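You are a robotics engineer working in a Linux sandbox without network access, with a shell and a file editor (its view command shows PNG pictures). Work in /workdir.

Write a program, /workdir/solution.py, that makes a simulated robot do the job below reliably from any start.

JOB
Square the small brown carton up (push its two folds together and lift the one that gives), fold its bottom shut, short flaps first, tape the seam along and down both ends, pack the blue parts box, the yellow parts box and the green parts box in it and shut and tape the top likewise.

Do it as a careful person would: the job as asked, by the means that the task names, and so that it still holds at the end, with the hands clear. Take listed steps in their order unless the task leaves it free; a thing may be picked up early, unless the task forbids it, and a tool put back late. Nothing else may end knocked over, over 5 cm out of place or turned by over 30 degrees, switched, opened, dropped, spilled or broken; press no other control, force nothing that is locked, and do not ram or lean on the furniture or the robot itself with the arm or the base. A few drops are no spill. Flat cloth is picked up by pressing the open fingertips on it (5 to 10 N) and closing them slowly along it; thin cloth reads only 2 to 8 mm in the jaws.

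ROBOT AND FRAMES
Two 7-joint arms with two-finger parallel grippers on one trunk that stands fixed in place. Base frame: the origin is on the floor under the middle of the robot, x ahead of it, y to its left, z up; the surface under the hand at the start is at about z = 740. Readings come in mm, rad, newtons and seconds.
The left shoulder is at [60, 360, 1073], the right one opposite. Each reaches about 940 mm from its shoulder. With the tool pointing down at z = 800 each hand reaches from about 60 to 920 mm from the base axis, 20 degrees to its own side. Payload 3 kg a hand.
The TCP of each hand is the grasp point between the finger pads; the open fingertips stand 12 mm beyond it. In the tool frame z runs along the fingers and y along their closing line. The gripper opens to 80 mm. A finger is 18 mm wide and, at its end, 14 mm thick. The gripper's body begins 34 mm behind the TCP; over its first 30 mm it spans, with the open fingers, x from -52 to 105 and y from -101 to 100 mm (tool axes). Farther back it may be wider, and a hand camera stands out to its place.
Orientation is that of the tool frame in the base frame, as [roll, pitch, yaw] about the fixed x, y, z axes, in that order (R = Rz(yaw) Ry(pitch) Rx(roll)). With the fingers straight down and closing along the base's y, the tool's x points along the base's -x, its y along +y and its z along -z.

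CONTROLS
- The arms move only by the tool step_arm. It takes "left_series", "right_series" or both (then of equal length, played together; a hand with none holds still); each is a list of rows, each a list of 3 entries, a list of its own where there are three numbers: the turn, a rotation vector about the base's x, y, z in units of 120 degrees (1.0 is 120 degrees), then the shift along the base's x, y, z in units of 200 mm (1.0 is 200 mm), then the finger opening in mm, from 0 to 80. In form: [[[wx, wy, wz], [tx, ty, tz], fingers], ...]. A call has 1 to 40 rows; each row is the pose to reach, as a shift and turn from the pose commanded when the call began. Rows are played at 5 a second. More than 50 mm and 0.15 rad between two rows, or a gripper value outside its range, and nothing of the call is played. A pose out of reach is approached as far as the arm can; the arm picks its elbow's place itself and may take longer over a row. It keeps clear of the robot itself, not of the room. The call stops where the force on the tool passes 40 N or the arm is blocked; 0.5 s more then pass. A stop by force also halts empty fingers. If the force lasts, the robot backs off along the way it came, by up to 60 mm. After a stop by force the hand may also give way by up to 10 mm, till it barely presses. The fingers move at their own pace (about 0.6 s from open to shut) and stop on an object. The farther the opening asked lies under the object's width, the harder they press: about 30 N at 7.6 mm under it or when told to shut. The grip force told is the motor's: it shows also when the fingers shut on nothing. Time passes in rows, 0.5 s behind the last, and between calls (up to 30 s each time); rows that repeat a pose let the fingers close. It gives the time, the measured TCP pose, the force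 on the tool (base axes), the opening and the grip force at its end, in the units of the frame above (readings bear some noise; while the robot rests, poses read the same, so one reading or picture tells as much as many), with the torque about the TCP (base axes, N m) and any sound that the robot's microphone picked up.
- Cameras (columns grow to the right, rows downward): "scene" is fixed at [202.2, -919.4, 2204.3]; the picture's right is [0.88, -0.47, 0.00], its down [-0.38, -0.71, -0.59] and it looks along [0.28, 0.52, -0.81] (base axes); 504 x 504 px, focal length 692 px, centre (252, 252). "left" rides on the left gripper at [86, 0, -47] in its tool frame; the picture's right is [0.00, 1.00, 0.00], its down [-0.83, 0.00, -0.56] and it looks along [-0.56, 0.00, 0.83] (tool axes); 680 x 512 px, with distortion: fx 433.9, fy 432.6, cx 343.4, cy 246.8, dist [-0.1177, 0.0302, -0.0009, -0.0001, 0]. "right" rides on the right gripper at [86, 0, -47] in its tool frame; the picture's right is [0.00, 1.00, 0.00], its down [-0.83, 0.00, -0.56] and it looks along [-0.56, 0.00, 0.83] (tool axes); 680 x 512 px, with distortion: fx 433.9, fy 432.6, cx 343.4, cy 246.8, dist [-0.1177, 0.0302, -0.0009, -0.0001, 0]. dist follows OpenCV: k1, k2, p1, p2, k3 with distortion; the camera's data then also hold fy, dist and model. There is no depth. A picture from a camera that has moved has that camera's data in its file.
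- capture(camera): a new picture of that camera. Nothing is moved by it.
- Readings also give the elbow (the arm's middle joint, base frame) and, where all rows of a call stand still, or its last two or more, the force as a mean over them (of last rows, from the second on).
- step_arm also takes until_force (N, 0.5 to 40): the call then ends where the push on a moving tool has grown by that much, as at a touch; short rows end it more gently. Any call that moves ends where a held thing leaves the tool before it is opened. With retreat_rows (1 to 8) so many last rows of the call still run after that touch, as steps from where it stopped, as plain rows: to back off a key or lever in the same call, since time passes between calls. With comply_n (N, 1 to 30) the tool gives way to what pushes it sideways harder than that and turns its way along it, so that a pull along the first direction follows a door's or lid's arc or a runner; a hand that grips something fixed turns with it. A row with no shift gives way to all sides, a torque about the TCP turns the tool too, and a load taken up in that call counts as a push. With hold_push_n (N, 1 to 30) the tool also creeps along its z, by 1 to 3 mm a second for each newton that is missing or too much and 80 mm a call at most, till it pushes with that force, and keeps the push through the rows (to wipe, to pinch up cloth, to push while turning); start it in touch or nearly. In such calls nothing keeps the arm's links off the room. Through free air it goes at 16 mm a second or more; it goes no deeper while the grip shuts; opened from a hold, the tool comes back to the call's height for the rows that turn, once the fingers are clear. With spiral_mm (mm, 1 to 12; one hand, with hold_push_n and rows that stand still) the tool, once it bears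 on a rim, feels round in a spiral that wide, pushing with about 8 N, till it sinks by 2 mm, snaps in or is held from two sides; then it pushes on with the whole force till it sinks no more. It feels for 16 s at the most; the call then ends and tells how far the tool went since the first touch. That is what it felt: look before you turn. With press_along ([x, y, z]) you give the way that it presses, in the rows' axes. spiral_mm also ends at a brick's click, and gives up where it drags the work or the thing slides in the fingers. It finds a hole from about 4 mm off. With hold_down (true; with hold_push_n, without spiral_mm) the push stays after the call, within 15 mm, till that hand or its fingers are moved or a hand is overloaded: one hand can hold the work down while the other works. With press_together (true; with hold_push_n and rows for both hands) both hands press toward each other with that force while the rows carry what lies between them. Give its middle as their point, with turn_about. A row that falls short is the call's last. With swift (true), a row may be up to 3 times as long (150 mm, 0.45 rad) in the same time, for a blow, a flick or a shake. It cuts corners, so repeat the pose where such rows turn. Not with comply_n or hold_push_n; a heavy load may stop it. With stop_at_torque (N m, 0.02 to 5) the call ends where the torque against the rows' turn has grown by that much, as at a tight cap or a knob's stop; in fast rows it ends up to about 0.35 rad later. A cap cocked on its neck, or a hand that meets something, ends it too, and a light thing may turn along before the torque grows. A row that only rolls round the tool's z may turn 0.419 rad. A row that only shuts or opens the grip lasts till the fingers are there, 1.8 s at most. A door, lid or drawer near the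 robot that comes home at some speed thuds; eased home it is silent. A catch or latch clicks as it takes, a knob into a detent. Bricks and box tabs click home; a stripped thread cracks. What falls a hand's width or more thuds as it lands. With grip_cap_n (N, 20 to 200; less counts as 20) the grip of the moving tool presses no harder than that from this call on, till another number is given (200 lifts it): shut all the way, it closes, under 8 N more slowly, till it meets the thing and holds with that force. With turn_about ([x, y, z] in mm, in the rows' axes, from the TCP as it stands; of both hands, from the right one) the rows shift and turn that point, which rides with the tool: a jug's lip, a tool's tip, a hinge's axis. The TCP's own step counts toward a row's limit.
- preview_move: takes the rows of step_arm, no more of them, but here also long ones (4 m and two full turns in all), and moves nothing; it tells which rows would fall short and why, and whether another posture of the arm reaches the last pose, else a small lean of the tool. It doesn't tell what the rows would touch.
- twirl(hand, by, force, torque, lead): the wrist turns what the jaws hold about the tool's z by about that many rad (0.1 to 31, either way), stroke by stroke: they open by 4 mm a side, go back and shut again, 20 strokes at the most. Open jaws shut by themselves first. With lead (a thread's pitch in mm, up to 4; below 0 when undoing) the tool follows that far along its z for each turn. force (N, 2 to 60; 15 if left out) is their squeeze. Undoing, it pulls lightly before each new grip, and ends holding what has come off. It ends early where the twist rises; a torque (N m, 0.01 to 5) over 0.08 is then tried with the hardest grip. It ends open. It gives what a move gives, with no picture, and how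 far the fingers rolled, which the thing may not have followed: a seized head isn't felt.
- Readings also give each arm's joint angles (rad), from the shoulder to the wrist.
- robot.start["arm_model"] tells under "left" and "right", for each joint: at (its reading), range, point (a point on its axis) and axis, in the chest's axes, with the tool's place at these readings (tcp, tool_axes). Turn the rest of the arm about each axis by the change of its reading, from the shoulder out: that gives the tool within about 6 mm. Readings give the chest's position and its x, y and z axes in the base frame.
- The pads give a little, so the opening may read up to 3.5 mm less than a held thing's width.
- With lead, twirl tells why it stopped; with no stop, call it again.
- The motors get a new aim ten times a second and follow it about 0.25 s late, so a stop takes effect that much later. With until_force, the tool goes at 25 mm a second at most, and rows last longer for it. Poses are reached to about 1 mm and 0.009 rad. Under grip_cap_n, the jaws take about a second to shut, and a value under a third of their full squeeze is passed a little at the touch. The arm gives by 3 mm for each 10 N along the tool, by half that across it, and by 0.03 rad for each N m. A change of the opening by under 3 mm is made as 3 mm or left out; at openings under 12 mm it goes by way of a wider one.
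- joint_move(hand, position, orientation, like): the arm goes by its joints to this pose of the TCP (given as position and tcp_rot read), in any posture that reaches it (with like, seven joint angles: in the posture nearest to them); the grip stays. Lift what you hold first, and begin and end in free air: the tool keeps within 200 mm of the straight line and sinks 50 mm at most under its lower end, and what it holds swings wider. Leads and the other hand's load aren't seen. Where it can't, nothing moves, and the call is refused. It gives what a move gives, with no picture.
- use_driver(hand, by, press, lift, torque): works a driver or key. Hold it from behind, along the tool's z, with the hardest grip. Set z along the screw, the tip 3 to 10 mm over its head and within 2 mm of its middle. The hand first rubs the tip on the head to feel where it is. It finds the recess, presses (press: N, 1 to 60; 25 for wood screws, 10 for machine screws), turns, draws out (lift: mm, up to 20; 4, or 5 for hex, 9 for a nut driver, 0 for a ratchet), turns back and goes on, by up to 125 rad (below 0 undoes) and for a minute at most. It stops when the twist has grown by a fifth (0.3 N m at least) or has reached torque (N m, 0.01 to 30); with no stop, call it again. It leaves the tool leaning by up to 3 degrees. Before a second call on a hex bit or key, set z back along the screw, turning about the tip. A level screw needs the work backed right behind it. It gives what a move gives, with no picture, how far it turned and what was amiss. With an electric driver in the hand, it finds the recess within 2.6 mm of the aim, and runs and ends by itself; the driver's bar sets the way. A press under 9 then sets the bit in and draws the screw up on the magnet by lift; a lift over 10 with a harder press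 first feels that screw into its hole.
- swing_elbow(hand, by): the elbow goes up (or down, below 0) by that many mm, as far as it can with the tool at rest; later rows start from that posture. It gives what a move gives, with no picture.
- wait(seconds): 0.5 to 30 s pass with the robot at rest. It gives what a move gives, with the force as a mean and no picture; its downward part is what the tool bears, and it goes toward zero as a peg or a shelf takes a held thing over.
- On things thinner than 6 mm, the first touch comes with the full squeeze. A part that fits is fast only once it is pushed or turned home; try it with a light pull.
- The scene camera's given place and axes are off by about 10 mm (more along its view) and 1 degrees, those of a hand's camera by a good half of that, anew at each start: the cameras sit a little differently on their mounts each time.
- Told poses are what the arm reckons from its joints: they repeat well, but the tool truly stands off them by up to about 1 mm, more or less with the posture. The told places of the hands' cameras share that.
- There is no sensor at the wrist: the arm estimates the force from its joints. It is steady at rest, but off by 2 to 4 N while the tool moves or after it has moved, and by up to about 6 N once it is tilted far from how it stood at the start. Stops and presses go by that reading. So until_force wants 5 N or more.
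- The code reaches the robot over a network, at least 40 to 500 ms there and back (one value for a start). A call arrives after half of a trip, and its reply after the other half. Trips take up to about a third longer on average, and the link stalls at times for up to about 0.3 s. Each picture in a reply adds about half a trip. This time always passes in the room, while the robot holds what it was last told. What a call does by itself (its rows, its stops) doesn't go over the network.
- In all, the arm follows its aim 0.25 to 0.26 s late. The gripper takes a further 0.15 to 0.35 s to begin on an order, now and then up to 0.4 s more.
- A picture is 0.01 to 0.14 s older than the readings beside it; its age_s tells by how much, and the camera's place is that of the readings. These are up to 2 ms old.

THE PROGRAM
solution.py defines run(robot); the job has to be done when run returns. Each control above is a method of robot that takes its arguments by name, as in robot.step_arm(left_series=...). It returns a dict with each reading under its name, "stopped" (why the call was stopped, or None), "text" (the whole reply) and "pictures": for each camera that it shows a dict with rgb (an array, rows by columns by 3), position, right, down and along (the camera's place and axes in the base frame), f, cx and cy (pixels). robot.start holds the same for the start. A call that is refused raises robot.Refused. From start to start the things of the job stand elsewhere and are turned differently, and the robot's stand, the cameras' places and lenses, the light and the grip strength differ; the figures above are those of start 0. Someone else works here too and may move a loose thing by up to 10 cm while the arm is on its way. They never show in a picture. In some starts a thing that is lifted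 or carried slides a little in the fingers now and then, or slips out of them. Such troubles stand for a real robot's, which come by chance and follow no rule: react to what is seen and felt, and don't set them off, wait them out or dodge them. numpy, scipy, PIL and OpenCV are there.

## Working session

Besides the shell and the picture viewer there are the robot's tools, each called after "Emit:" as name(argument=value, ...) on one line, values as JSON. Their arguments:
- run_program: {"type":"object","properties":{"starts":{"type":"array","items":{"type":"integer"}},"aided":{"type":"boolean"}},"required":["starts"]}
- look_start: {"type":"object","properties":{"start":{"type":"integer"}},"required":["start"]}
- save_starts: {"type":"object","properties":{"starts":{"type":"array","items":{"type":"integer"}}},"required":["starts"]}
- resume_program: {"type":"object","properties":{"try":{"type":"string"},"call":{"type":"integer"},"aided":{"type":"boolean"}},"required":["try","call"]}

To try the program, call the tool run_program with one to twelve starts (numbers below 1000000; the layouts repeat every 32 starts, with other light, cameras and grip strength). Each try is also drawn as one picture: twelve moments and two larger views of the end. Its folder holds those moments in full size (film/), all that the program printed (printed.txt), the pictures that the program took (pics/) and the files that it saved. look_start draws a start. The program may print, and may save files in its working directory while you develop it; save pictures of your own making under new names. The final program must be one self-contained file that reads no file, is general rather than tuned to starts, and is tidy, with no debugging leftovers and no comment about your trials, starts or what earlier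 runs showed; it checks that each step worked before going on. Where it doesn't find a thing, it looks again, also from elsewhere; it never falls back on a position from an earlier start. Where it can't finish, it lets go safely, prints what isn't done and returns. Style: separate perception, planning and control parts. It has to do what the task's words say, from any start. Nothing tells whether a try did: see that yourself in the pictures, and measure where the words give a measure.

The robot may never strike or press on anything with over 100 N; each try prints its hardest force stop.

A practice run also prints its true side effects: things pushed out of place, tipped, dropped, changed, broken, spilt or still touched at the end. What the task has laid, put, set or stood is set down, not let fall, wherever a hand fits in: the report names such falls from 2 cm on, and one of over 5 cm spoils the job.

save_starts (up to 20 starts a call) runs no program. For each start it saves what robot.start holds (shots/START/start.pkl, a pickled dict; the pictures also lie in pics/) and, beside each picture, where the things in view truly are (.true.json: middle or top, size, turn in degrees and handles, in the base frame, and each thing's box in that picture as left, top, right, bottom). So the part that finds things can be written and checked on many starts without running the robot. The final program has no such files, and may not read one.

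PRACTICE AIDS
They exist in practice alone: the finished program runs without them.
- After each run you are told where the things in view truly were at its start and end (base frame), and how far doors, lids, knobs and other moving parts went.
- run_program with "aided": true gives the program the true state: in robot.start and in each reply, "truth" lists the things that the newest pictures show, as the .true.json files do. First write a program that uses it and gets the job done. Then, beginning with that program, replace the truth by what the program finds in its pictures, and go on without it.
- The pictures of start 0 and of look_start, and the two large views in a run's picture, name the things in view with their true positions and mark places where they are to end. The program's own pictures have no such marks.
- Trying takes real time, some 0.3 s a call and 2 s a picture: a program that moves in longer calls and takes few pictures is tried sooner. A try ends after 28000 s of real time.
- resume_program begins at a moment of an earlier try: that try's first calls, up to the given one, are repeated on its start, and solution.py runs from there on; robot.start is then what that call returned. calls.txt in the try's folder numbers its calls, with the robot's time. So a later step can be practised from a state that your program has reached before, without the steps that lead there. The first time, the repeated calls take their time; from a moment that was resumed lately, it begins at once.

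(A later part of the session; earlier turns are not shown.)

```bash
cd /workdir; sed -n 1,420p src/3_see.py
```

```text
# ======================================================================================
# Perception
# ======================================================================================

INFO = []
# Things are modelled as sets of blocks. A block is four rows: a corner and its three edges.
UNIT_CORNERS = np.array(list(itertools.product((0.0, 1.0), repeat=3)))
UNIT_EDGES = np.array([(a, b) for a, b in itertools.combinations(UNIT_CORNERS, 2) if np.abs(a - b).sum() == 1])


def block(x, y, z):
    """A block along the axes; x, y and z are each a half size or a pair of bounds."""
    low, high = np.array([v if np.ndim(v) else (-v, v) for v in (x, y, z)], float).T
    return np.vstack([low, np.diag(high - low)])


def placed(blocks, p, R):
    blocks = np.asarray(blocks) @ R.T
    blocks[:, 0] += p
    return blocks


def spots_in(blocks, unit_spots):
    """The points of each block that lie at these shares of its edges."""
    return blocks[:, :1] + unit_spots @ blocks[:, 1:]


def hidden(points, eye, blocks):
    """Which points are behind or in a block, as seen from the eye."""
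    inverse = np.linalg.inv(blocks[:, 1:])
    skin = 0.25 / np.linalg.norm(blocks[:, None, 1:], axis=-1)
    start, way = (eye - blocks[:, :1]) @ inverse, (points - eye) @ inverse + 1e-12
    bounds = np.stack([(skin - start) / way, (1 - skin - start) / way])
    enter, leave = bounds.min(0).max(-1), bounds.max(0).min(-1)
    return ((enter < leave) & (enter < 1) & (leave > 0)).any(0)


def tube_blocks(opening, near, far):
    """The walls, near flaps, far flaps and hollow of a tube that lies along x, centred on the origin.

    The order is lower, left, upper, right; a flap's angle is 0 in line with its wall and 90 shut.
    """
    rise, run = SHORT_WALL * vec(0, -cos(opening), sin(opening)), 2 * LEFT_FOLD * Y
    sides = np.array([run, rise, -run, -rise])
    corners = np.cumsum(sides, 0) - sides - (run + rise) / 2
    along = unit(sides)
    out = along[:, [0, 2, 1]] * (0, 1, -1)
    half = (WALL_HEIGHT / 2 + vec(LONG_HINGE, 0, LONG_HINGE, 0))[:, None] * X
    panels = [np.stack([corners - half, sides, 2 * half, CARD * out], 1)]
    for end, angles in ((-1, near), (1, far)):
        c, s = cos(np.array(angles, float))[:, None], sin(np.array(angles, float))[:, None]
        reach, face = end * c * X - s * out, c * out + end * s * X
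        hinge = corners + end * half + CARD / 2 * (out - face)
        panels.append(np.stack([hinge + FLAP_NOTCH * along, sides - 2 * FLAP_NOTCH * along, FLAP_REACH * reach, CARD * face], 1))
    return np.concatenate(panels + [[(corners[0] - half[1], run, 2 * half[1], rise)]])


def lying_blocks(x, y, yaw, opening=2.0, *near):
    frame = Frame((x, y, TABLE), yaw)
    middle = frame.points((0, -SHORT_WALL / 2 * cos(opening), CARD + SHORT_WALL / 2 * sin(opening)))
    return placed(tube_blocks(opening, near or (0, 0, 0, 0), (0, 0, 0, 0)), middle, frame.R)


STOOD_UP = turn(90 * Y)


def standing_blocks(rim, x, y, yaw, opening, *upper):
    lower = [0 if rim > RIM_UPRIGHT else 90] * 4
    return placed(tube_blocks(opening, upper, lower), vec(x, y, rim - WALL_HEIGHT / 2), turn(yaw * Z) @ STOOD_UP)


def box_blocks(size, x, y, yaw, lift=0.0):
    return placed([block(size[0] / 2, size[1] / 2, (0, size[2]))], vec(x, y, TABLE + lift), turn(yaw * Z))


def held_box_blocks(pose, size):
    return placed([block(size[0] / 2 + 15, size[1] / 2 + 3, (-12, size[2] + 5))], pose.p, pose.R)


def hand_blocks(pose, gap, own):
    """The parts of a hand that may hide something from a camera."""
    parts = [block(x, sorted(side * (gap / 2 + np.array(y))), z) for side in (1, -1)
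             for x, y, z in ((11, (-1, 17), (-15, 13)), (13, (-1, 34), (-45, -4)))]
    if not own:
        parts += [block((-55, 32), 105, (-125, -32)), block((30, 112), 25, (-80, -20)), block(55, 55, (-270, -125))]
    return placed(parts, pose.p, pose.R)


class Camera:
    """What has been learnt about a hand's camera: how it truly sits on its mount, and its colour cast."""

    def __init__(self):
        self.mount, self.cast = np.zeros(6), vec(0.08, 0.2)


class View:
    """A picture freed of its lens distortion, with the camera's pose."""

    SIZE = (768, 576)

    def __init__(self, picture, camera, in_the_way):
        self.source = picture, camera, in_the_way
        self.camera, self.f, self.centre = camera, picture['f'], (vec(*self.SIZE) - 1) / 2
        u, _, v = np.linalg.svd(np.column_stack([picture[axis] for axis in ('right', 'down', 'along')]))
        self.told_R, self.told_p = u @ v, np.array(picture['position'], float)
        matrix = lambda fx, fy, cx, cy: np.array([(fx, 0, cx), (0, fy, cy), (0, 0, 1)], float)
        maps = cv2.initUndistortRectifyMap(matrix(self.f, picture.get('fy', self.f), picture['cx'], picture['cy']),
                                           np.array(picture.get('dist', np.zeros(5)), float), None,
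                                           matrix(self.f, self.f, *self.centre), self.SIZE, cv2.CV_32FC1)
        self.rgb = cv2.remap(picture['rgb'], *maps, cv2.INTER_LINEAR, borderMode=cv2.BORDER_REPLICATE)
        self.settle()
        within = cv2.remap(np.ones(picture['rgb'].shape[:2], np.uint8), *maps, cv2.INTER_NEAREST)
        self.clear = cv2.erode(within & ~self.silhouette(in_the_way), np.ones((7, 7), np.uint8), borderValue=0)
        logs = np.log(cv2.GaussianBlur(self.rgb.astype(np.float32), None, 0.7) + 6)
        self.brightest, self.known = np.exp(logs.max(2)) - 6, {}
        self.shades = np.dstack([logs[..., 1], logs[..., 0] - logs[..., 1], logs[..., 1] - logs[..., 2]])

    def settle(self):
        """Take on the camera's true seat."""
        self.R, self.p = self.told_R @ turn(self.camera.mount[:3]), self.told_p + self.told_R @ self.camera.mount[3:]

    def depth(self, points):
        return (points - self.p) @ self.R[:, 2]

    def project(self, points):
        seen = (points - self.p) @ self.R
        return self.centre + self.f * seen[..., :2] / np.maximum(seen[..., 2:], 1)

    def rays(self, pixels):
        """The directions of these pixels in the camera's own axes."""
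        return unit(np.column_stack([(pixels - self.centre) / self.f, np.ones(len(pixels))]))

    def onto(self, pixels, height):
        """Where these pixels meet the level at this height."""
        rays = self.rays(pixels) @ self.R.T
        return self.p + rays * (height - self.p[2]) / np.minimum(rays[:, 2:], -1e-3)

    def read(self, image, pixels):
        """The image's values at a table of pixels; 0 outside it."""
        return cv2.remap(image, np.clip(pixels, -9, 9999).astype(np.float32), None, cv2.INTER_LINEAR)

    def shows(self, points):
        return (self.read(self.clear, self.project(points)[:, None])[:, 0] > 0) & (self.depth(points) > 25)

    def silhouette(self, blocks, shrink=1):
        mask = np.zeros((self.SIZE[1] // shrink, self.SIZE[0] // shrink), np.uint8)
        points = spots_in(blocks, UNIT_CORNERS)
        if self.depth(points).min() < 10:
            points = spots_in(blocks, np.linspace(UNIT_EDGES[:, 0], UNIT_EDGES[:, 1], 25).reshape(-1, 3))
        pixels = (16 * ((self.project(points) + 0.5) / shrink - 0.5)).astype(np.int32)
        for own, ahead in zip(pixels, self.depth(points) >= 10):
            if ahead.any():
                cv2.fillConvexPoly(mask, cv2.convexHull(own[ahead]), 1, shift=4)
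        return mask

    def tint(self):
        """The colour of each pixel, whatever its brightness, with the table's colour as zero."""
        return self.shades[..., 1:] - self.camera.cast.astype(np.float32)

    def likeness(self, stuff):
        """For each pixel, 1 where it has the colour of this stuff, falling to 0 where it has not."""
        if stuff == 'gun':
            return np.minimum(self.likeness('red') + self.likeness('tape'), 1)
        if stuff not in self.known:
            (a, b), least, most, spread = TINTS[stuff]
            share, aside = cv2.split(cv2.transform(self.tint(), np.array([(a, b), (b, -a)]) / (a * a + b * b)))
            margin = np.minimum(np.minimum(share - least, most - share), spread * np.maximum(share, 1) - np.abs(aside))
            self.known[stuff] = np.clip(0.5 + 5 * margin, 0, 1)
        return self.known[stuff]

    def evidence(self, stuff, hiders, shrink):
        """A small picture that is positive where the stuff is seen, and negative where neither it nor what may hide it is."""
        own, covers = self.likeness(stuff), np.max([self.likeness(other) for other in hiders], 0)
        votes = own - (1 - own) * (1 - covers) * (0.3 if stuff in COLOURS else 1)
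        votes *= self.clear * np.clip((self.brightest - 12) / 15, 0, 1)
        return cv2.resize(votes, None, fx=1 / shrink, fy=1 / shrink, interpolation=cv2.INTER_AREA)


# Each stuff's usual tint, the least and the most of it that counts, and how far the hue may stray.
TINTS = {'card': ((0.155, 0.16), 0.55, 2.6, 0.4), 'blue': ((-0.58, -0.72), 0.5, 2, 0.3), 'yellow': ((0.17, 1.3), 0.5, 2, 0.13),
         'green': ((-0.79, 0.33), 0.5, 2, 0.35), 'red': ((0.98, -0.04), 0.55, 2, 0.25), 'tape': ((0.36, 0.6), 0.65, 2, 0.2)}


def calibrate(views, cameras):
    """Learn each camera's seat from how the views agree with each other, and its cast from the table. True if they can be learnt."""
    sift, matcher = cv2.SIFT_create(900, contrastThreshold=0.02), cv2.BFMatcher()
    features = [sift.detectAndCompute(cv2.cvtColor(view.rgb, cv2.COLOR_RGB2GRAY), view.clear) for view in views]
    pairs, rays = [], []
    ray = lambda index, feature: views[index].rays(np.array([features[index][0][feature].pt]))[0]
    for i, j in itertools.combinations(range(len(views)), 2):
        if min(len(features[i][0]), len(features[j][0])) > 2 and np.linalg.norm(views[i].p - views[j].p) > 30:
            for best, second in matcher.knnMatch(features[i][1], features[j][1], k=2):
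                if best.distance < 0.7 * second.distance:
                    pairs.append((i, j))
                    rays.append((ray(i, best.queryIdx), ray(j, best.trainIdx)))
    if len(pairs) < 60:
        return False
    pairs, rays = np.array(pairs), np.array(rays)
    usual = np.tile([0.5] * 3 + [5.0] * 3, len(cameras))

    def misses(mounts):
        for camera, mount in zip(cameras, mounts.reshape(-1, 6)):
            camera.mount = mount
        for view in views:
            view.settle()
        ways = np.einsum('nkij,nkj->nki', np.array([view.R for view in views])[pairs], rays)
        base = np.diff(np.array([view.p for view in views])[pairs], axis=1)
        normals = np.cross(base, ways)
        return views[0].f * np.sum(normals[:, 0] * ways[:, 1], 1) / np.linalg.norm(normals, axis=(1, 2))

    mounts = np.zeros(len(usual))
    near = np.abs(misses(mounts)) < 20
    for scale in (3, 1, 0.4):
        mounts = least_squares(lambda m: np.append(misses(m)[near], 0.3 * m / usual), mounts, loss='cauchy',
                               f_scale=scale, x_scale=usual).x
    misses(mounts)
    for camera in cameras:
        camera.cast = table_tint([view for view in views if view.camera is camera])
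    return True


def table_tint(views):
    """The colour of the table in one camera's views: a common one there, with that of card common as well."""
    spots = np.array([(x, y, TABLE) for x in range(560, 860, 8) for y in range(-700, 500, 8)], float)
    tints = np.vstack([view.read(view.shades, view.project(spots)[:, None])[view.shows(spots), 0, 1:] for view in views])
    near = lambda tint, reach: np.linalg.norm(tints - tint, axis=1) < reach
    tint = max(tints[::25], key=lambda own: near(own, 0.035).sum() * np.sqrt(near(own + TINTS['card'][0], 0.07).sum() + 50))
    return np.median(tints[near(tint, 0.04)], 0)


class Fitter:
    """Fits a model, a function from a few numbers to blocks, to what some views show.

    Colours are compared in cells that are about `grain` wide at the model's `place`.
    `stuffs` are its own and those that may hide it. Only its first `solid` blocks have edges.
    """

    SHARES = (np.arange(8) + 0.5) / 8
    EDGE_SPOTS = (UNIT_EDGES[:, :1] + SHARES[:, None] * (UNIT_EDGES[:, 1:] - UNIT_EDGES[:, :1])).reshape(-1, 3)
    EDGE_WAYS = np.repeat(UNIT_EDGES[:, 1] - UNIT_EDGES[:, 0], len(SHARES), 0) / len(SHARES)

    def __init__(self, model, views, stuffs, place, grain, solid=None):
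        self.whole, self.views, self.grain = model, views, grain
        self.model = lambda *values: model(*values)[:solid]
        wanted = [grain * view.f / np.linalg.norm(place - view.p) for view in views]
        self.shrinks = [min((2, 3, 4, 6, 8), key=lambda shrink: abs(shrink - own)) for own in wanted]
        self.votes = [view.evidence(stuffs[0], stuffs[1:], shrink) for view, shrink in zip(views, self.shrinks)]
        self.dice = np.random.default_rng(1)

    def cover(self, values):
        """How much more of the stuff than of anything else the model's silhouettes cover."""
        blocks = self.whole(*values)
        return sum(cv2.sumElems(votes * view.silhouette(blocks, shrink))[0]
                   for view, votes, shrink in zip(self.views, self.votes, self.shrinks))

    def search(self, guess, spread, rounds=10, count=60):
        """The values near a guess that cover best, by drawing ever closer round the best so far."""
        middle, spread, kept = np.array(guess, float), np.array(spread, float), [(self.cover(guess), np.array(guess, float))]
        for _ in range(rounds):
            drawn = middle + spread * self.dice.normal(size=(count, len(middle)))
            kept = sorted(kept + [(self.cover(values), values) for values in drawn], key=lambda entry: -entry[0])[:count // 6]
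            best = np.array([values for _, values in kept])
            middle, spread = (best[0] + best.mean(0)) / 2, 0.75 * best.std(0) + 0.25 * spread
        return kept[0][1]

    def edges(self, view, blocks, reach):
        """The spots on the model's edges that a view shows, their normals, and how sharply the picture changes along these."""
        points, ways = spots_in(blocks, self.EDGE_SPOTS).reshape(-1, 3), (self.EDGE_WAYS @ blocks[:, 1:]).reshape(-1, 3)
        index = np.flatnonzero((np.linalg.norm(ways, axis=1) > 1.5) & view.shows(points))
        index = index[~hidden(points[index], view.p, blocks)]
        if not len(index):
            return index, np.zeros((0, 2)), np.zeros((0, 2)), np.zeros((0, 2 * reach + 1))
        pixels = view.project(points[index])
        run = view.project(points[index] + 0.01 * ways[index]) - pixels
        length = np.linalg.norm(run, axis=1, keepdims=True) + 1e-9
        normals, run = run[:, ::-1] * (1, -1) / length, run / length * np.minimum(100 * length, 40)
        grid = (pixels[:, None, None] + np.arange(-reach - 1, reach + 2)[:, None, None] * normals[:, None, None]
                + np.linspace(-0.45, 0.45, 9)[:, None] * run[:, None, None]).reshape(len(index), -1, 2)
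        shape = len(index), 2 * reach + 3, 9, -1
        profiles = view.read(view.shades, grid).reshape(shape).mean(2)
        clear = view.read(view.clear, grid).reshape(shape).min((2, 3))
        sharpness = np.linalg.norm((profiles[:, 2:] - profiles[:, :-2]) * (0.5, 1.2, 1.0), axis=2) * clear[:, 2:] * clear[:, :-2]
        return index, pixels, normals, sharpness

    @staticmethod
    def trust(sharpness):
        return sharpness ** 2 / (sharpness ** 2 + 0.03 ** 2)

    def support(self, values, reach=1):
        """For each spot on the model's visible edges, how clearly the picture has an edge there."""
        blocks = self.model(*values)
        return np.concatenate([self.trust(self.edges(view, blocks, reach)[3].max(1)) for view in self.views] + [[0.0]])

    def merit(self, values, reach=1):
        return np.sum(self.support(values, reach) - 0.4)

    def scan(self, values, which, choices):
        """The values with one of them set to the choice that the edges bear out best."""
        tries = [values] + [np.where(np.arange(len(values)) == which, choice, values) for choice in choices]
        return max(tries, key=lambda own: self.merit(own, 3))

    def polish(self, values, spread, tries):
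        """Refine from several starts close by, since the two edges of a thin panel are easily taken for each other."""
        starts = [values + 0.4 * np.array(spread) * self.dice.normal(size=len(values)) * (k > 0) for k in range(tries)]
        return max((self.refine(start, spread, (6, 3, 3)) for start in starts), key=self.merit)

    def refine(self, values, spread, reaches):
        """Draw the model's edges onto the edges in the pictures."""
        start, spread = np.array(values, float), np.array(spread, float)
        values = start
        for reach in reaches:
            blocks, matches = self.model(*values), []
            for view in self.views:
                index, pixels, normals, sharpness = self.edges(view, blocks, reach)
                before, peak, after = sharpness[:, :-2], sharpness[:, 1:-1], sharpness[:, 2:]
                steps = np.arange(1 - reach, reach)
                liking = ((peak > before) & (peak >= after)) * self.trust(peak) * np.exp(-(steps / reach) ** 2)
                best = np.arange(len(index)), liking.argmax(1)
                offset = steps[best[1]] + (after - before)[best] / np.maximum(2 * (2 * peak - before - after)[best], 1e-6)
                depth = view.depth(spots_in(blocks, self.EDGE_SPOTS).reshape(-1, 3)[index])
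                weight = self.trust(peak[best]) * (liking[best] > 0) / np.hypot(0.25 * reach, 0.4 * view.f / depth)
                matches.append((view, index, normals, np.sum(pixels * normals, 1) + np.clip(offset, -reach, reach), weight))

            def misses(own):
                points = spots_in(self.model(*own), self.EDGE_SPOTS).reshape(-1, 3)
                return np.concatenate([weight * (np.sum(view.project(points[index]) * normals, 1) - goal)
                                       for view, index, normals, goal, weight in matches] + [(own - start) / spread])

            values = least_squares(misses, values, loss='cauchy', x_scale=spread, max_nfev=8).x
        return values

    def agreement(self, values):
        """How well the stuff ends at the model's outline, from 0 to 1, and how long a piece of outline shows."""
        blocks, sums = self.whole(*values), np.zeros((2, 2))
        for view, votes, shrink in zip(self.views, self.votes, self.shrinks):
            inside = view.silhouette(blocks, shrink)
            grown = lambda mask, by: cv2.dilate(mask, np.ones((2 * by + 1, 2 * by + 1), np.uint8))
            bands = (grown(1 - inside, 2) - grown(1 - inside, 1), 1), (grown(inside, 2) - grown(inside, 1), -1)
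            sums += [(np.sum(band * (sign * votes > 0.1)), np.sum(band * (np.abs(votes) > 0.1))) for band, sign in bands]
        return (sums[:, 0] / (sums[:, 1] + 1)).min(), sums[:, 1].min() * self.grain


def disc_blocks(middle, radius, z):
    return [placed([block(radius * cos(15), radius * sin(15), z)], middle, turn(30 * k * Z))[0] for k in range(6)]


HANDLE_BLOCK = block((-114, 13), 9.5, 13.5)
GUN_PARTS = {'red': [HANDLE_BLOCK, *disc_blocks(GUN_HUB, 35.7, (22, 24))], 'gun': [HANDLE_BLOCK, *disc_blocks(GUN_HUB, 55.5, 24)]}


def gun_blocks(gun, stuff):
    """The gun's red parts, which are its handle and the hub of its roll; or its handle and the whole roll."""
    return placed(GUN_PARTS[stuff], gun.p, gun.R @ gun.tilt)


def carton_values(carton):
    return vec(*carton.p[:2], carton.yaw, carton.opening, *carton.flaps)


def carton_model(height):
    return lying_blocks if height == TABLE else lambda *values: standing_blocks(height, *values)


def carton_fitter(views, carton):
    return Fitter(carton_model(carton.p[2]), views, ('card', 'tape', 'red', *COLOURS), carton.p, 3.5, solid=-1)


def looseness(carton):
    """How far off the opening and the flaps' angles may be: a flap that has been bent rests anywhere, unless it is held shut."""
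    if carton.opening < 10:
        return np.full(5, 0.01)
    return np.append(3, np.select([carton.flaps < 15, carton.flaps == 90], [2, 0.01], 10))


def fit_carton(views, guess, loose=None):
    """How well the carton fits near a guess, and the carton as it fits best, or None."""
    fitter, start = carton_fitter(views, guess), carton_values(guess)
    loose, found = looseness(guess) if loose is None else np.maximum(loose, 0.01), [(0, None)]
    spread = vec(6, 6, 2, *np.minimum(loose, 4))
    for place, yaw, count in ((8, 3, 48), (35, 8, 90), (70, 14, 150), (70, 25, 240)):
        values = fitter.refine(fitter.search(start, [place, place, yaw, *loose], 14, count), spread, (10, 6))
        for flap in 4 + np.flatnonzero(loose[1:] > 5):
            choices = np.arange(-12, 95, 3.0)
            values = fitter.scan(values, flap, choices[np.abs(choices - start[flap]) < 2.5 * loose[flap - 3]])
        values = fitter.polish(values, spread, 5)
        share, length = fitter.agreement(values)
        score = share + fitter.support(values, 2).mean()
        INFO.append((place, round(float(share), 2), int(length), round(float(score - share), 2)))
        if length > 250 and share > 0.75 and score > 1.4:
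            found.append((score, Carton((*values[:2], guess.p[2]), values[2], values[3], values[4:])))
            if score > (1.5 if guess.opening < 10 else 1.68):
                break
    return max(found, key=lambda entry: entry[0])


def find_carton(views, last, bottom_taped):
    """The carton in any state that it may have got into since it was last seen, or None."""
    flat = last.with_flaps(dict.fromkeys(range(4), 0)) if last and last.p[2] == TABLE else Carton((700, -200, TABLE), 0, 2)
    flat.opening = 2
    if last is None:
        guesses = [(flat, None)]
    elif bottom_taped:
        guesses = [(Carton((*last.p[:2], RIM_BOTTOM_UP), last.yaw, 88, [90] * 4), None), (Carton((*last.p[:2], RIM_UPRIGHT), last.yaw, 88), None),
                   (Carton((*last.p[:2], RIM_UPRIGHT), last.yaw, 88, [45] * 4), [3] + [25] * 4)]
    else:
        guesses = [(flat, None), (Carton(flat.p, flat.yaw, 60, (0, 20, 0, 0)), (25, 2, 20, 2, 2))]
        if last.p[2] > TABLE:
            guesses = [(Carton(last.p, last.yaw, 86, [45] * 4), [4] + [25] * 4)] + guesses
    found = [(0, None)]
    for guess, loose in [(last, None)] * (last is not None) + guesses:
        found.append(fit_carton(best_views(views, guess.points((0, -80 * (guess.p[2] == TABLE), 0)), 4), guess, loose))
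        if found[-1][0] > 1.72:
            break
    return max(found, key=lambda entry: entry[0])[1]


def carton_stays(views, carton):
    """Whether these views, which may be too close to fit it by, have the carton where it was."""
```

```bash
cd /workdir; sed -n 420,600p src/3_see.py
```

```text
    """Whether these views, which may be too close to fit it by, have the carton where it was."""
    share, length = carton_fitter(views, carton).agreement(carton_values(carton))
    INFO.append((round(float(share), 2), int(length)))
    return share > 0.5 or length < 60


def tape_shows(views, carton, spots):
    """Whether the colour at all these spots of the seam is that of tape, between card on both sides."""
    across = np.array([-46, -12, 12, 46])[:, None, None] * X
    points, seen, taped = carton.points(spots + across), False, False
    for view in views:
        shown = view.shows(points.reshape(-1, 3)).reshape(4, -1).all(0)
        orange = view.read(cv2.GaussianBlur(2 * view.shades[..., 1] + view.shades[..., 2], None, 1.5), view.project(points))
        contrast = orange[1:3].min(0) - orange[::3].max(0)
        seen, taped = seen | shown, taped | shown & (contrast > 0.12)
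        INFO.append((int(shown.sum()), int(100 * contrast[shown].min(initial=9)), int(100 * contrast[shown].max(initial=-9))))
    return seen.mean() > 0.6 and taped[seen].all()


def patches(views, stuff, height, least):
    """Where on the table the views show patches of a stuff, taken to lie at this height and to cover `least` mm²."""
    spots = []
    for view in views:
        mask = cv2.morphologyEx((view.likeness(stuff) > 0.5) * view.clear, cv2.MORPH_CLOSE, np.ones((15, 15), np.uint8))
        _, _, stats, middles = cv2.connectedComponentsWithStats(mask)
        places = view.onto(middles[1:], height)
        areas = stats[1:, cv2.CC_STAT_AREA] * (view.depth(places) / view.f) ** 2
        spots += [(area, place) for area, place in zip(areas, places) if area > least and 470 < place[0] < 1010 and abs(place[1]) < 900]
    kept = []
    for _, place in sorted(spots, key=lambda spot: -spot[0]):
        if all(np.linalg.norm(place - other) > 35 for other in kept):
            kept.append(place)
    return kept[:8]


def lies_in(views, colour, carton):
    """Whether views from above show the parts box of this colour on the carton's floor."""
    return any((np.abs(carton.local(place)[:2]) < (HALF_WIDTH, HALF_LENGTH)).all() for place in patches(views, colour, TABLE + 45, 1000))


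def best_views(views, place, count):
    """The views that have a place nearest to their middle."""
    near = [view for view in views if view.shows(place + 30 * np.array([X, -X, Y, -Y])).any()]
    return sorted(near, key=lambda view: np.linalg.norm(view.project(place) - view.centre + (0, 50)))[:count]


BOX_LIES = (BOX, BOX[[0, 2, 1]], BOX[[1, 2, 0]])


def box_near(views, colour, guess, yaw_known=True):
    """How well the parts box of this colour fits near a guess, and the box as it fits best, or None.

    Its height is left a little free, since a close view shows up the least error of the camera's place.
    """
    top, stuffs = vec(*guess.p[:2], TABLE + guess.size[2]), [colour, *(set(COLOURS) - {colour}), 'card']
    fitter = Fitter(lambda *values: box_blocks(guess.size, *values), best_views(views, top, 4), stuffs, top, 1.5)
    if not fitter.views:
        return 0, None
    rough = [fitter.search((*top[:2], guess.yaw, 0), (5, 5, 4, 0), 6, 30)] if yaw_known else [
        fitter.search((*top[:2], yaw, 0), (14, 14, 20, 0), 7, 30) for yaw in (0, 60, 120)]
    values = fitter.polish(fitter.refine(max(rough, key=fitter.cover), (4, 4, 3, 1), (12,)), (4, 4, 3, 1), 2)
    (share, length), support = fitter.agreement(values), fitter.support(values, 2).mean()
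    INFO.append((round(float(share), 2), int(length), round(float(support), 2), round(float(values[3]), 1)))
    if length < 90 or share < 0.5 or share + 2 * support < 2.45 or abs(values[3]) > 9:
        return 0, None
    return share + 2 * support - 0.02 * abs(values[3]), Box((*values[:2], TABLE), values[2], guess.size)


def find_box(views, colour):
    """The parts box of this colour wherever several views show it, on its base, side or end; or None."""
    found = [(0, None)]
    for size in BOX_LIES:
        found += [box_near(views, colour, Box(place, 0, size), False) for place in patches(views, colour, TABLE + 0.75 * size[2], 700)]
        if max(score for score, _ in found) > 2.65:
            break
    return max(found, key=lambda entry: entry[0])[1]


def gun_near(views, guess):
    """How well the tape gun fits near a guess, and the gun as it fits best, or None."""
    stuff, near = 'gun' if guess.edge or WHOLE else 'red', best_views(views, guess.p, 4)
    if not near:
        return 0, None
    model = lambda x, y, yaw: gun_blocks(Gun((x, y), yaw, guess.edge), stuff)
    values = Fitter(model, near, (stuff, 'card'), guess.p, 3.5).search((*guess.p[:2], guess.yaw), (20, 20, 12), 9, 48)
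    fitter = Fitter(model, near, (stuff, 'card'), guess.p, 1.5)
    values = fitter.search(values, (2, 2, 1), 8, 36)
    share, length = fitter.agreement(values)
    INFO.append((guess.edge, round(float(share), 2), int(length)))
    return (share, Gun(values, wrap(values[2]), guess.edge)) if length > 180 and share > 0.8 else (0, None)


def find_gun(views):
    """The tape gun wherever these views show it, on its plate or on an edge; or None."""
    found = [(0, None)]
    for edge, place, yaw, off in itertools.product(GUN_LIES, patches(views, 'red', TABLE + 45, 1200), (0, 60, -60, 180, 120, -120), (-50, 75)):
        if off < 0 or not edge:
            found.append(gun_near(views, Gun(place - off * vec(cos(yaw), sin(yaw), 0), yaw, edge)))
            if found[-1][0] > 0.88:
                break
    return max(found, key=lambda entry: entry[0])[1]


HANDLE_ROWS, HANDLE_BRIM = np.arange(70, 371, 20), -9.0


def handle_widths(view):
    """How many pixels wide the held gun's handle is in some rows of that hand's view."""
    red, middle = cv2.GaussianBlur(view.tint()[..., 0], None, 1.5)[HANDLE_ROWS] > 0.38, view.SIZE[0] // 2
    return sum(np.cumprod(half, 1).sum(1) for half in (red[:, middle:], red[:, middle - 1::-1]))


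def gun_sag(view, hand, widths):
    """By what angle and how far the gun has sagged since its handle showed these widths, or None.

    The handle looks wider where it has come nearer to the camera.
    """
    now = handle_widths(view)
    whole = (now > 60) & (now < 600)
    if whole.sum() < 5:
        return None
    eye = (view.p - hand.p) @ hand.R
    rays = view.rays(np.column_stack([np.full(len(now), view.centre[0]), HANDLE_ROWS])[whole]) @ view.R.T @ hand.R
    brim = eye + rays * (HANDLE_BRIM - eye[2]) / rays[:, 2:] * (widths[whole] / now[whole])[:, None]
    slope, height = np.polyfit(brim[:, 0], brim[:, 2], 1)
    return -np.degrees(np.arctan(slope)), height - HANDLE_BRIM


def map_clutter(views, known):
    """Which cells of the map are not bare table, leaving out the things whose blocks are known and their shadows."""
    cells = np.dstack([*(MAP_ORIGIN[:, None, None] + MAP_CELL * np.indices(MAP_SHAPE)), np.full(MAP_SHAPE, TABLE)])
    seen, bare, behind = np.zeros((3, *MAP_SHAPE), np.float32)
    for view in views:
        tint, light = cv2.GaussianBlur(view.tint(), None, 1.5), view.shades[..., 0]
        plain = (np.abs(tint) < (0.06, 0.085)).all(2) & (np.abs(light - cv2.GaussianBlur(light, None, 4)) < 0.06)
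        covered = cv2.dilate(view.silhouette(known), np.ones((11, 11), np.uint8))
        read = lambda mask: view.read(mask.astype(np.float32), view.project(cells)) > 0.5
        shown = read(view.clear) & (view.depth(cells) > 50) & (view.depth(cells) < 650)
        seen += shown & ~read(covered)
        bare += shown & ~read(covered) & read(plain)
        behind += shown & read(covered)
    taken = (np.where(seen > 0, bare < 0.34 * seen, behind == 0) & (cells[..., 0] > BRINK + 10)).astype(np.uint8)
    for change in (cv2.MORPH_CLOSE, cv2.MORPH_OPEN):
        taken = cv2.morphologyEx(taken, change, np.ones((3, 3), np.uint8))
    labels = cv2.connectedComponents(taken)[1]
    apart = map_distances([hull(corners) for corners in spots_in(known, UNIT_CORNERS)]) > 30
    return (taken > 0) & np.isin(labels, labels[apart])


class Eyes:
    """Takes pictures with the hands' cameras."""

    def __init__(self, robot, arms):
        self.robot, self.arms = robot, arms
        self.cameras, self.calibrated = {hand: Camera() for hand in HANDS}, False

    def look(self, *hands, load=()):
        """A view from each of these hands. `load` are the blocks of what is carried."""
        views = []
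        for hand in hands:
            blocks = [hand_blocks(self.arms.measured(other), self.arms.gap(other), other == hand) for other in HANDS]
            picture = self.robot.capture(camera=hand)['pictures'][hand]
            views.append(View(picture, self.cameras[hand], np.concatenate([*blocks, *load])))
        return views

    def checked(self, views):
        """The same views once the cameras are calibrated, which the first ones of the table serve for."""
        if not self.calibrated:
            self.calibrated = calibrate(views, list(self.cameras.values()))
            views = [View(*view.source) for view in views]
        return views
```

```bash
cd /workdir; cat src/4_plan.py
```

```text
# ======================================================================================
# Planning
# ======================================================================================

SHOULDERS = {'left': vec(60, 360, 0), 'right': vec(60, -360, 0)}
SHOULDER_HEIGHT, ARM_LENGTH, WRIST_BEHIND, WRIST_BESIDE = 1073.0, 715.0, 207.0, 88.0
# How far from its shoulder a hand works with ease on the table.
UPRIGHT_REACH, LEANING_REACH = 778.0, 850.0
STATION_XY, STATION_YAW = (670.0, -210.0), 80.0
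PARKED = {'left': Pose((480, 380, 1080), spin=-20), 'right': Pose((450, -560, 1080))}
PARKED_JOINTS = {'left': (0.0, -0.39, -0.04, 2.46, -0.02, 1.08, -0.38), 'right': (-0.47, -0.34, 0.0, 2.41, 0.0, 1.07, -0.47)}


# Poses of the left and the right hand from which the whole table is seen, and shifts of them for another look.
SURVEY = [(Pose((500, 110, 1080)), Pose((500, -260, 1080))),
          (Pose((560, 40, 1030), spin=25), Pose((520, -520, 1080), spin=10)),
          (Pose((520, 280, 1070), spin=-30), Pose((600, -340, 1040), spin=-50)),
          (Pose((640, 240, 1060), spin=-85), Pose((650, -520, 1060), spin=75)),
          (Pose.leaning((690, 170, 1040), -30, 15, -140), Pose.leaning((720, -420, 1040), 20, 15, 135)),
          (Pose.leaning((690, 90, 1050), 0, 34, -180), Pose.leaning((690, -300, 1050), 0, 34, 180))]
SURVEY_SHIFTS = (vec(0, 0, 0), vec(-30, -90, 30), vec(-10, 90, 10))


def within_reach(hand, pose, shifts):
    """Whether the arm gets to a pose that is moved by each of these shifts."""
    axis = pose.R[:, 2]
    back = SHOULDERS[hand] + SHOULDER_HEIGHT * Z - (pose.p + shifts - WRIST_BEHIND * axis)
    return np.hypot(back @ axis, np.linalg.norm(np.cross(back, axis), axis=-1) - WRIST_BESIDE) < ARM_LENGTH


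def station(rim, opening=88, flaps=(0, 0, 0, 0)):
    return Carton((*STATION_XY, rim), STATION_YAW, opening, flaps)


def headroom(carton):
    """The height from which on a hand, and a parts box in it, pass over the carton."""
    if carton.p[2] == TABLE:
        return TABLE + 160 + 90 * sin(carton.opening)
    return carton.p[2] + 155


# The gun as discs (middle, radius, height), and where the right hand comes near it (x, y, height of its underside).
GUN_DISCS = [(GUN_HUB, 58, 54), (vec(178, -33, 0), 16, 54)] + [(x * X, 10, 43) for x in range(-114, 14, 12)]
SQUARING_ZONES = [((-95, 115), (-345, -280), 50), ((-20, 40), (-422, -345), 45), ((-30, 50), (-335, -290), 0)]
CLAMP_ZONES = [((-200, -80), (-35, 35), 20)]


def gun_room(gun, frame, zones):
    """How much room the lying gun leaves to some zones of a frame."""
    gaps = []
    for (middle, radius, height), (x, y, underside) in itertools.product(GUN_DISCS, zones):
        if height > underside:
            spot, (low, high) = frame.local(gun.points(middle))[:2], np.transpose([x, y])
            gaps.append(np.linalg.norm(spot - np.clip(spot, low, high)) - radius)
    return min(gaps)


def gun_in_reach(gun):
    """The place nearest to the gun's at which the right hand can take it from straight above."""
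    out = (gun.p - SHOULDERS['right']) * (1, 1, 0)
    excess = np.linalg.norm(out) - UPRIGHT_REACH
    return gun if excess < 0 else Frame(gun.p - (excess + 14) * unit(out), gun.yaw)


def gun_rest(home):
    """Where to keep the gun while it is still needed: near its home, in reach, and out of the way of turning the carton over."""
    places = [gun_in_reach(Frame(home.p - aside * Y, home.yaw)) for aside in range(0, 121, 15)]
    return next((place for place in places if gun_room(place, station(RIM_UPRIGHT), CLAMP_ZONES) > 15), places[-1])


def squaring_place(flat, gun):
    """Where the flat carton has to lie: its bottom flaps out over the table's edge, its right fold clear of the gun."""
    hinge = flat.points((-WALL_HEIGHT / 2, LEFT_FOLD, 0))[0]
    if 570 < hinge < 600 and abs(flat.yaw) < 7 and -310 < flat.p[1] < 20 and gun_room(gun, flat, SQUARING_ZONES) > 7:
        return flat
    places = [Frame((588 + WALL_HEIGHT / 2, y, TABLE), 0) for y in range(-300, 11, 10)]
    return min(places, key=lambda place: abs(place.p[1] - flat.p[1]) + 20 * max(16 - gun_room(gun, place, SQUARING_ZONES), 0))


def beyond(start, goal, extra):
    """A frame a little past the goal, to make up for what the arm and the fingertips give."""
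    return Frame(goal.p + extra * unit(goal.p - start.p), goal.yaw + 0.4 * extra * np.clip(goal.yaw - start.yaw, -1, 1))


def slide_pose(flat, above):
    """The right hand's pose with its open fingers on the middle of the flat carton."""
    return flat.pose((0, -85, 13.3 + above), by=TIP)


def squaring_pose(flat, angle):
    """The right hand's pose that keeps the right fold pressed in while the tube is open by `angle`."""
    inward = np.interp(angle, [2, 8, 12, 30, 41, 60, 90], [15, 15, 11, 11, 6, 5, 5])
    down = np.interp(angle, [2, 41, 90], [3.3, 4, 7])
    return flat.pose((10, -131 - SHORT_WALL * cos(angle) + inward, 18.9 + SHORT_WALL * sin(angle) - down), spin=90)


def stop_pose(flat, angle):
    """The left hand's pose that backs the left fold, giving room to the rising wall."""
    room = max(0, np.interp(angle, [60, 90], [43, 48]) - 49 / np.tan(np.radians(angle)))
    return flat.pose((-10, LEFT_FOLD + 6 + room, np.interp(angle, [50, 60], [13.4, 15])), -90, 1.5, -90)


def prop_pose(lying, angle, clear=0.0):
    """The left hand's pose that folds the lying tube's left bottom flap in by `angle`."""
    hinge = vec(-WALL_HEIGHT / 2, HALF_LENGTH, 61)
    face = hinge + 60 * vec(-cos(angle), -sin(angle), 0) + clear * vec(-sin(angle), cos(angle), 0)
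    return lying.pose(face + 14 * Y, 0, 86, -180, by=TIP)


def pinch_pose(centre, pitch, yaw, back=0.0):
    """The left hand's pose on the back bottom flap of a tube that is pitched from standing to lying."""
    grasp = vec(HALF_WIDTH, 50, WALL_HEIGHT / 2 + LONG_HINGE + FLAP - 23 + back)
    return Pose.leaning(centre + turn(yaw * Z) @ turn(-pitch * Y) @ grasp, yaw, pitch, yaw - 90)


def watch_pose(carton, hand):
    """A pose from which the hand's camera sees the standing carton's flaps and one of its long walls."""
    return carton.pose((280, 20, 210), -180, 70, 0) if hand == 'left' else carton.pose((-135, 0, 265), 0, 55, -180)


def short_flap_pose(carton, end, angle, above=0.0):
    """The right hand's pose with its shut fingers on the edge of a short flap."""
    if angle <= 90:
        reach = FLAP + above - np.interp(angle, [15, 40, 60], [4, 1, 0])
        along, up = reach * sin(angle), reach * cos(angle) + CARD / 2 * sin(angle)
    else:
        along, up = (FLAP - 14) * sin(angle) + 14, (FLAP - 14) * cos(angle) + CARD / 2
    return carton.pose((-25, end * (HALF_LENGTH - along), up), 0, 10, -180, by=TIP_FAR_SIDE)


def short_hold_pose(carton, up):
    """The right hand's pose with an open finger on each short flap, leaning clear of the left long flap."""
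    return carton.pose((-11, 0, up + CARD / 2), 0, 28, -180, by=TIP_FAR_SIDE)


def long_flap_pose(carton, side, angle, above=0.0):
    """The left hand's pose with its shut fingers on the edge of a long flap, at the near end."""
    reach = FLAP + above - np.interp(angle, [15, 40, 60], [5, 2, 0])
    across = HALF_WIDTH - (reach - 4) * sin(angle)
    up = LONG_HINGE + reach * cos(angle) + CARD / 2 * sin(angle)
    return carton.pose((side * across, 95, up), -90, 70, -270, by=TIP_FAR_SIDE)


def long_hold_pose(carton, up):
    """The left hand's pose with an open finger on each long flap, at the near end."""
    return carton.pose((0, 88, up + LONG_HINGE + CARD / 2), -90, 70, -270, by=TIP_FAR_SIDE)


def side_hold_pose(carton, up):
    """The left hand's pose on the shut left flap, beside the way of the gun."""
    return carton.pose((62, 30, up + LONG_HINGE + CARD / 2), -180, 55, -180, by=TIP_CAMERA_SIDE)


# The roller's way: its middle along the seam and up, and the slope of the gun's handle. It leads
# up the far wall, along the seam and down the near wall, and swings wide of the two corners.
# On the walls it goes ever deeper, which keeps the push up as the handle turns in the jaws.
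GUN_WAITS = Pose((580, -500, 1000))
TAPE_START = (-158, -62, 86)
UP_FAR_WALL = [(-128, -62, 86), (-121, -34, 86), (-116, -6, 86)]
OVER_FAR_CORNER = [(-134, -1, 87), (-134, 14, 89), (-126, 22, 90), (-114, 22, 90), (-114, 15, 90)]
SEAM_MIDDLE, SEAM_END = (0, 15, 90), (121, 15, 90)
OVER_NEAR_CORNER = [(131, 21, 88), (144, 19, 80), (146, 10, 45), (144, -2, 30)]
DOWN_NEAR_WALL = [(130, -4, 22), (127, -30, 22), (124, -54, 22)]
TEAR_OFF = [(160, -56, 45), (215, -40, 72)]
# How far the arm gives when the roller bears on the seam as it should.
SEAM_GIVE = 5.6


class GunHold:
    """How the gun sits in the right hand: how wide its handle looked when it was taken, its sag and its shift."""

    def __init__(self, widths, along):
        self.widths, self.sag, self.shift = widths, 0.0, along * X

    def hand_poses(self, *poses):
        """The poses that bring the gun to where these would, if it sat just as it should."""
        axes = [pose.R @ turn(-self.sag * Y) for pose in poses]
        return [Pose.from_matrix(pose.p - R @ self.shift, R, pose.spin) for pose, R in zip(poses, axes)]


SEAM_SPOTS = np.array([(0, y, LONG_HINGE + CARD) for y in range(-110, 111, 10)], float)


def tail_spots(end):
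    return np.array([(0, end * (HALF_LENGTH + CARD / 2), -down) for down in range(8, 45, 4)], float)


def tail_view_way(carton, end):
    """The right hand's way to where its camera sees the tape on an end wall."""
    if end > 0:
        return [Pose((600, -400, 1100), spin=20), Pose((470, -220, 1080)), carton.pose((0, HALF_LENGTH + 84, 50), -90, 25, -90)]
    return [Pose((640, -380, 1100), spin=40), carton.pose((0, -HALF_LENGTH, 140), spin=90), carton.pose((0, -HALF_LENGTH, 36), spin=90)]


def gun_way(carton, marks):
    """The right hand's poses that take the gun's roller through these marks."""
    spots = [vec(*marks[0])]
    for a, b in zip(np.array(marks, float), np.array(marks[1:], float)):
        count = int(np.ceil(max(np.linalg.norm(b[:2] - a[:2]) / (4 if max(a[1], b[1]) < 10 else 7), abs(b[2] - a[2]) / 4)))
        spots += list(np.linspace(a, b, count + 1)[1:])
    return [carton.pose((0, along, up), 0, 90, -90 - slope, by=ROLLER) for along, up, slope in spots]


CLAMP_DEPTH, CLAMP_LEAN, CLAMP_SQUEEZE = 75.0, 78.0, 9.0


def clamp_poses(centre, yaw, rolled, clear, lean):
    """Both hands' poses on the long walls of a carton that has been rolled over by `rolled`.

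    Leaning hands bear on the upper edges of their fingertips.
    """
    frame, wall = Frame(centre, yaw), HALF_WIDTH + CARD / 2 + clear
    by, up = (TIP, 0) if lean == 90 else (TIP_CAMERA_SIDE if rolled > 90 else TIP_FAR_SIDE, 9)
    return {'left': frame.pose((wall, 0, up), -180, lean, -180 + rolled, by=by),
            'right': frame.pose((-wall, 0, up), 0, lean, -rolled, by=by)}


def together(steps):
    return {hand: [step[hand] for step in steps] for hand in HANDS}


GRASP_DEPTH, GRASP_OFFSET = 7.0, 7.0
HAND_MIDDLE = 26.5


def grasp_pose(box, spin, above=0.0):
    return Pose(box.p + (box.size[2] - GRASP_DEPTH + above) * Z - GRASP_OFFSET * vec(-cos(spin), -sin(spin), 0), spin=spin)


# How far along the seam, and with what roll, the hand gets to either end of the carton that it
# nearly fills. Rolled toward the far end, the forearm would soon meet the near flap.
PACKING = {1: (26.0, 14.0), -1: (-18.0, -3.0), 0: (0.0, 2.0)}


def packing_pose(carton, height, along, roll):
    """The right hand's pose in the open carton; `height` is over the table."""
    return carton.pose((HAND_MIDDLE, along, TABLE + height - carton.p[2]), 90, roll, 0)


def inside_view_pose(carton):
    return carton.pose((50, 0, 215), 180, 18, 0)


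MIDDLE_SPIN = {'left': -59.0, 'right': 59.0}


def drag_poses(hand, box):
    """The poses with the shut fingers on top of a box, the handiest first.

    The hand leans away from its shoulder, no more than its fingertips still grip at, and presses as
    near to the middle as it can. Where there is no room for that, it stands upright with any spin.
    """
    out, top = box.p - SHOULDERS[hand], box.size[2] * Z
    lean, nearest = np.interp(np.hypot(*out[:2]), [740, 880], [8, 42]), np.maximum(box.size / 2 - (17, 22, 99), 0) * -np.sign(out @ box.R)
    for share in np.linspace(0, 1, 9):
        yield Frame(box.points(share * nearest), heading(out)).pose(top, 0, lean, np.copysign(180, MIDDLE_SPIN[hand]), by=TIP_FAR_SIDE)
    for spin in sorted(range(-140, 141, 14), key=abs):
        yield Pose(box.p + top + TIP, spin=heading(out) + MIDDLE_SPIN[hand] + spin)


STEP_COSTS = vec(0, 1, 2, 5, 6)
HAND_OUTLINE = np.array([(x, side * y, 0) for x, y in ((-105, 30), (-70, 30), (-29, 102), (29, 102), (52, 45), (0, 60))
                         for side in (1, -1)], float) + GRASP_OFFSET * X
LEANING_OUTLINE = np.array([(x, y, 0) for x in (-20, 60, 140, 220) for y in (-102, 0, 102)], float)
FINGER_MARKS = np.array([(x, side * y, 0) for x in (-16, 0, 16) for y in (35, 46) for side in (1, -1)], float)


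class Room:
    """How far places on the table are from a set of outlines."""

    def __init__(self, outlines, taken=None):
        self.distance = map_distances(outlines, taken)

    def around(self, places, yaws, shape):
        """The room left round the points of a shape that is put at each place with each yaw."""
        c, s = cos(yaws)[..., None], sin(yaws)[..., None]
        turned = np.stack([c * shape[:, 0] - s * shape[:, 1], s * shape[:, 0] + c * shape[:, 1]], -1)
        cells = np.clip(map_cells(places[..., None, :2] + turned), 0, np.subtract(MAP_SHAPE, 1))
        return self.distance[cells[..., 0], cells[..., 1]].min(-1)


class BoxPlanner:
    """Finds the fewest drags and lifts that get the parts boxes to where the hands can take them.

    `lying` and `standing` are the outlines of what is low and what is tall on the table now,
    `needed` those of the room that later steps need, and `later` that of the carton to be packed.
    """

    def __init__(self, clutter, lying, standing, needed, later):
        behind, brink = rectangle((905, 1200), 900), rectangle((0, BRINK), 900)
        self.clutter, self.fixed = clutter, [*lying, *standing, brink]
        self.tall, self.tall_later = Room([*standing, behind]), Room([later, behind])
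        self.upright, self.upright_later = Room(standing), Room([later])
        self.needed, self.known = Room(needed), {}
        self.places = np.array([(x, y, TABLE) for x in range(584, 880, 12) for y in range(-150, 340, 12)], float)

    def spins(self, hand, places, yaws, tall):
        """The spin with which the hand can take a box from above; not a number where it cannot."""
        out = places - SHOULDERS[hand]
        middle = heading(out) + MIDDLE_SPIN[hand]
        first = middle + wrap(yaws - middle, 180)
        spins = np.full(np.shape(first), np.nan)
        for spin in (first - np.copysign(180, first - middle), first):
            fits = (abs(spin - middle) < 148) & (tall.around(places, spin, HAND_OUTLINE) > 10)
            spins = np.where(fits & (np.hypot(out[..., 0], out[..., 1]) < UPRIGHT_REACH), spin, spins)
        return spins

    def drag_fits(self, hand, pose, shifts):
        """Whether the hand can have this pose on top of a box, moved by each of the shifts."""
        room, outline = (self.upright, LEANING_OUTLINE) if pose.swing.any() else (self.tall, HAND_OUTLINE)
        return within_reach(hand, pose, shifts) & (room.around(pose.p + shifts, np.array(pose.spin), outline) > 9)

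    def drag_pose(self, hand, box):
        """The pose in which the hand drags this box, or None."""
        key = hand, *box.p, box.yaw
            self.known[key] = next((pose for pose in drag_poses(hand, box) if self.drag_fits(hand, pose, 0)), None)

    def steps_left(self, places, yaws, size):
        """How many more moves a box at each place needs before the right hand can pack it; over 2 if it cannot stay there."""
        can = lambda hand, tall: ~np.isnan(self.spins(hand, places, yaws, tall))
        aside = self.needed.around(places, yaws, over_rectangle(*size[:2] / 2)) > 4
        out = (places - SHOULDERS['left'])[..., :2]
        near = (np.linalg.norm(out, axis=-1) < LEANING_REACH) & (self.upright_later.around(places, heading(-out), LEANING_OUTLINE) > 15)
        return np.select([aside & can('right', self.tall_later), aside & can('left', self.tall_later), aside & near,
                          can('left', self.tall) | can('right', self.tall)], [0, 1, 2, 3], 4)

    def room(self, boxes, colour):
        clutter = self.clutter & (Room([boxes[colour].outline()]).distance > 6)
        return Room(self.fixed + [box.outline() for other, box in boxes.items() if other != colour], clutter)

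    def fingers_fit(self, boxes, colour):
        box = boxes[colour]
        others = Room([other.outline() for name, other in boxes.items() if name != colour], self.clutter)
        return others.around(box.p, np.array(box.yaw), FINGER_MARKS) > 4

    def need(self, boxes, colour):
        box = boxes[colour]
        steps = int(self.steps_left(box.p, np.array(box.yaw), box.size))
        return steps if self.fingers_fit(boxes, colour) else max(steps, 2)

    def prospects(self, yaw, size):
        """For a box with this yaw at each of the places: the steps left, and the hands that can put it there."""
        key = round(yaw), size[1]
            yaws = np.full(len(self.places), yaw)
            shifted = [self.places + 8 * way for way in (X, -X, Y, -Y)]
            self.known[key] = (np.max([self.steps_left(places, yaws, size) for places in shifted], 0),
                               {hand: ~np.isnan(self.spins(hand, self.places, yaws, self.tall)) for hand in HANDS})

    def some_move(self, boxes, colour, liking):
        """The best move of one box, as (cost, kind, hand, the box afterwards), given a liking for one direction."""
        box, room, places = boxes[colour], self.room(boxes, colour), self.places
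        outline = over_rectangle(*box.size[:2] / 2)
        takers = [hand for hand in HANDS if not np.isnan(self.spins(hand, box.p, np.array(box.yaw), self.tall))]
        options = []
        if takers and self.fingers_fit(boxes, colour):
            options += [('lift', hand, yaw, self.prospects(yaw, box.size)[1][hand])
                       for hand in takers for yaw in np.arange(0.0, 180, 30)]
        else:
            shifts = np.linspace(0.1, 1, 8)[:, None, None] * (places - box.p)
            squeeze = min(9, room.around(box.p, np.array(box.yaw), outline) - 3)
            free = room.around(box.p + shifts, np.array(box.yaw), outline).min(0) > max(squeeze, 1)
            options += [('drag', hand, box.yaw, free & self.drag_fits(hand, self.drag_pose(hand, box), shifts).all(0))
                        for hand in HANDS if self.drag_pose(hand, box)]
        found = []
        for kind, hand, yaw, fits in options:
            gaps = room.around(places, np.array(yaw), outline)
            cost = np.where(fits & (gaps > 11), np.interp(gaps, [11, 25, 45], [1.9, 1.25, 1]), np.inf)
            cramped = room.around(places, np.array(yaw), FINGER_MARKS) < 8
            rank = cost + STEP_COSTS[self.prospects(yaw, box.size)[0]] + cramped + (places - box.p) @ liking
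            best = rank.argmin()
            found.append((rank[best], (cost[best], kind, hand, Box(places[best], yaw, box.size))))
        rank, move = min(found, key=lambda entry: entry[0], default=(np.inf, None))
        return move if np.isfinite(rank) else None

    def plan(self, boxes, allowed):
        """Moves, as (colour, kind, hand, box), after which no box needs more steps than it is allowed."""
        dice, best, least = np.random.default_rng(0), None, 18.0
        for attempt in range(400):
            state, moves, spent = dict(boxes), [], 0.0
            for _ in range(12):
                needs = {colour: self.need(state, colour) for colour in state}
                over = [colour for colour, most in allowed.items() if needs[colour] > most]
                if not over and spent + 0.9 * sum(needs.values()) < least:
                    best, least = moves, spent + 0.9 * sum(needs.values())
                if not over or spent + len(over) > least:
                    break
                colour = dice.choice(over if dice.random() < 0.65 else list(state))
                move = self.some_move(state, colour, np.append(dice.normal(0, dice.choice([1 / 300, 1 / 60]), 2), 0))
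                if move:
                    state[colour], spent = move[3], spent + move[0]
                    moves.append((colour, *move[1:]))
            if best is not None and attempt >= 20 * len(best):
                break
        if best is None:
            raise Trouble('there is no way to get the parts boxes within reach')
        return best


def footprint(carton, margin):
    return carton.points(rectangle(HALF_WIDTH + margin, HALF_LENGTH + margin))


def clamp_room(carton):
    """The room beside the carton that the left hand needs to turn it over."""
    return carton.points(rectangle((HALF_WIDTH + 35, HALF_WIDTH + 112), 36))


def clearing_planner(clutter, flat, place):
    """The planner for the time when the carton still lies flat, and is to be squared up at `place`."""
    outline, carton = rectangle(138, (RIGHT_FOLD, LEFT_FOLD)), station(RIM_BOTTOM_UP)
    needed = [hull(flat.points(outline), place.points(outline)), place.points(rectangle((-250, 25), (0, 190))),
              place.points(rectangle((0, 150), (0, 150))), footprint(carton, 30), clamp_room(carton.moved((-5, -14, 0)))]
    return BoxPlanner(clutter, [flat.points(outline)], [], needed, footprint(carton, 8))


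def turning_planner(clutter, carton):
    goal = station(RIM_UPRIGHT)
    needed = [clamp_room(carton), hull(footprint(carton, 15), footprint(goal, 15))]
    return BoxPlanner(clutter, [], [footprint(carton, 4)], needed, footprint(goal, 8))


def packing_planner(clutter, carton):
    return BoxPlanner(clutter, [], [footprint(carton, 4)], [], footprint(carton, 4))
```

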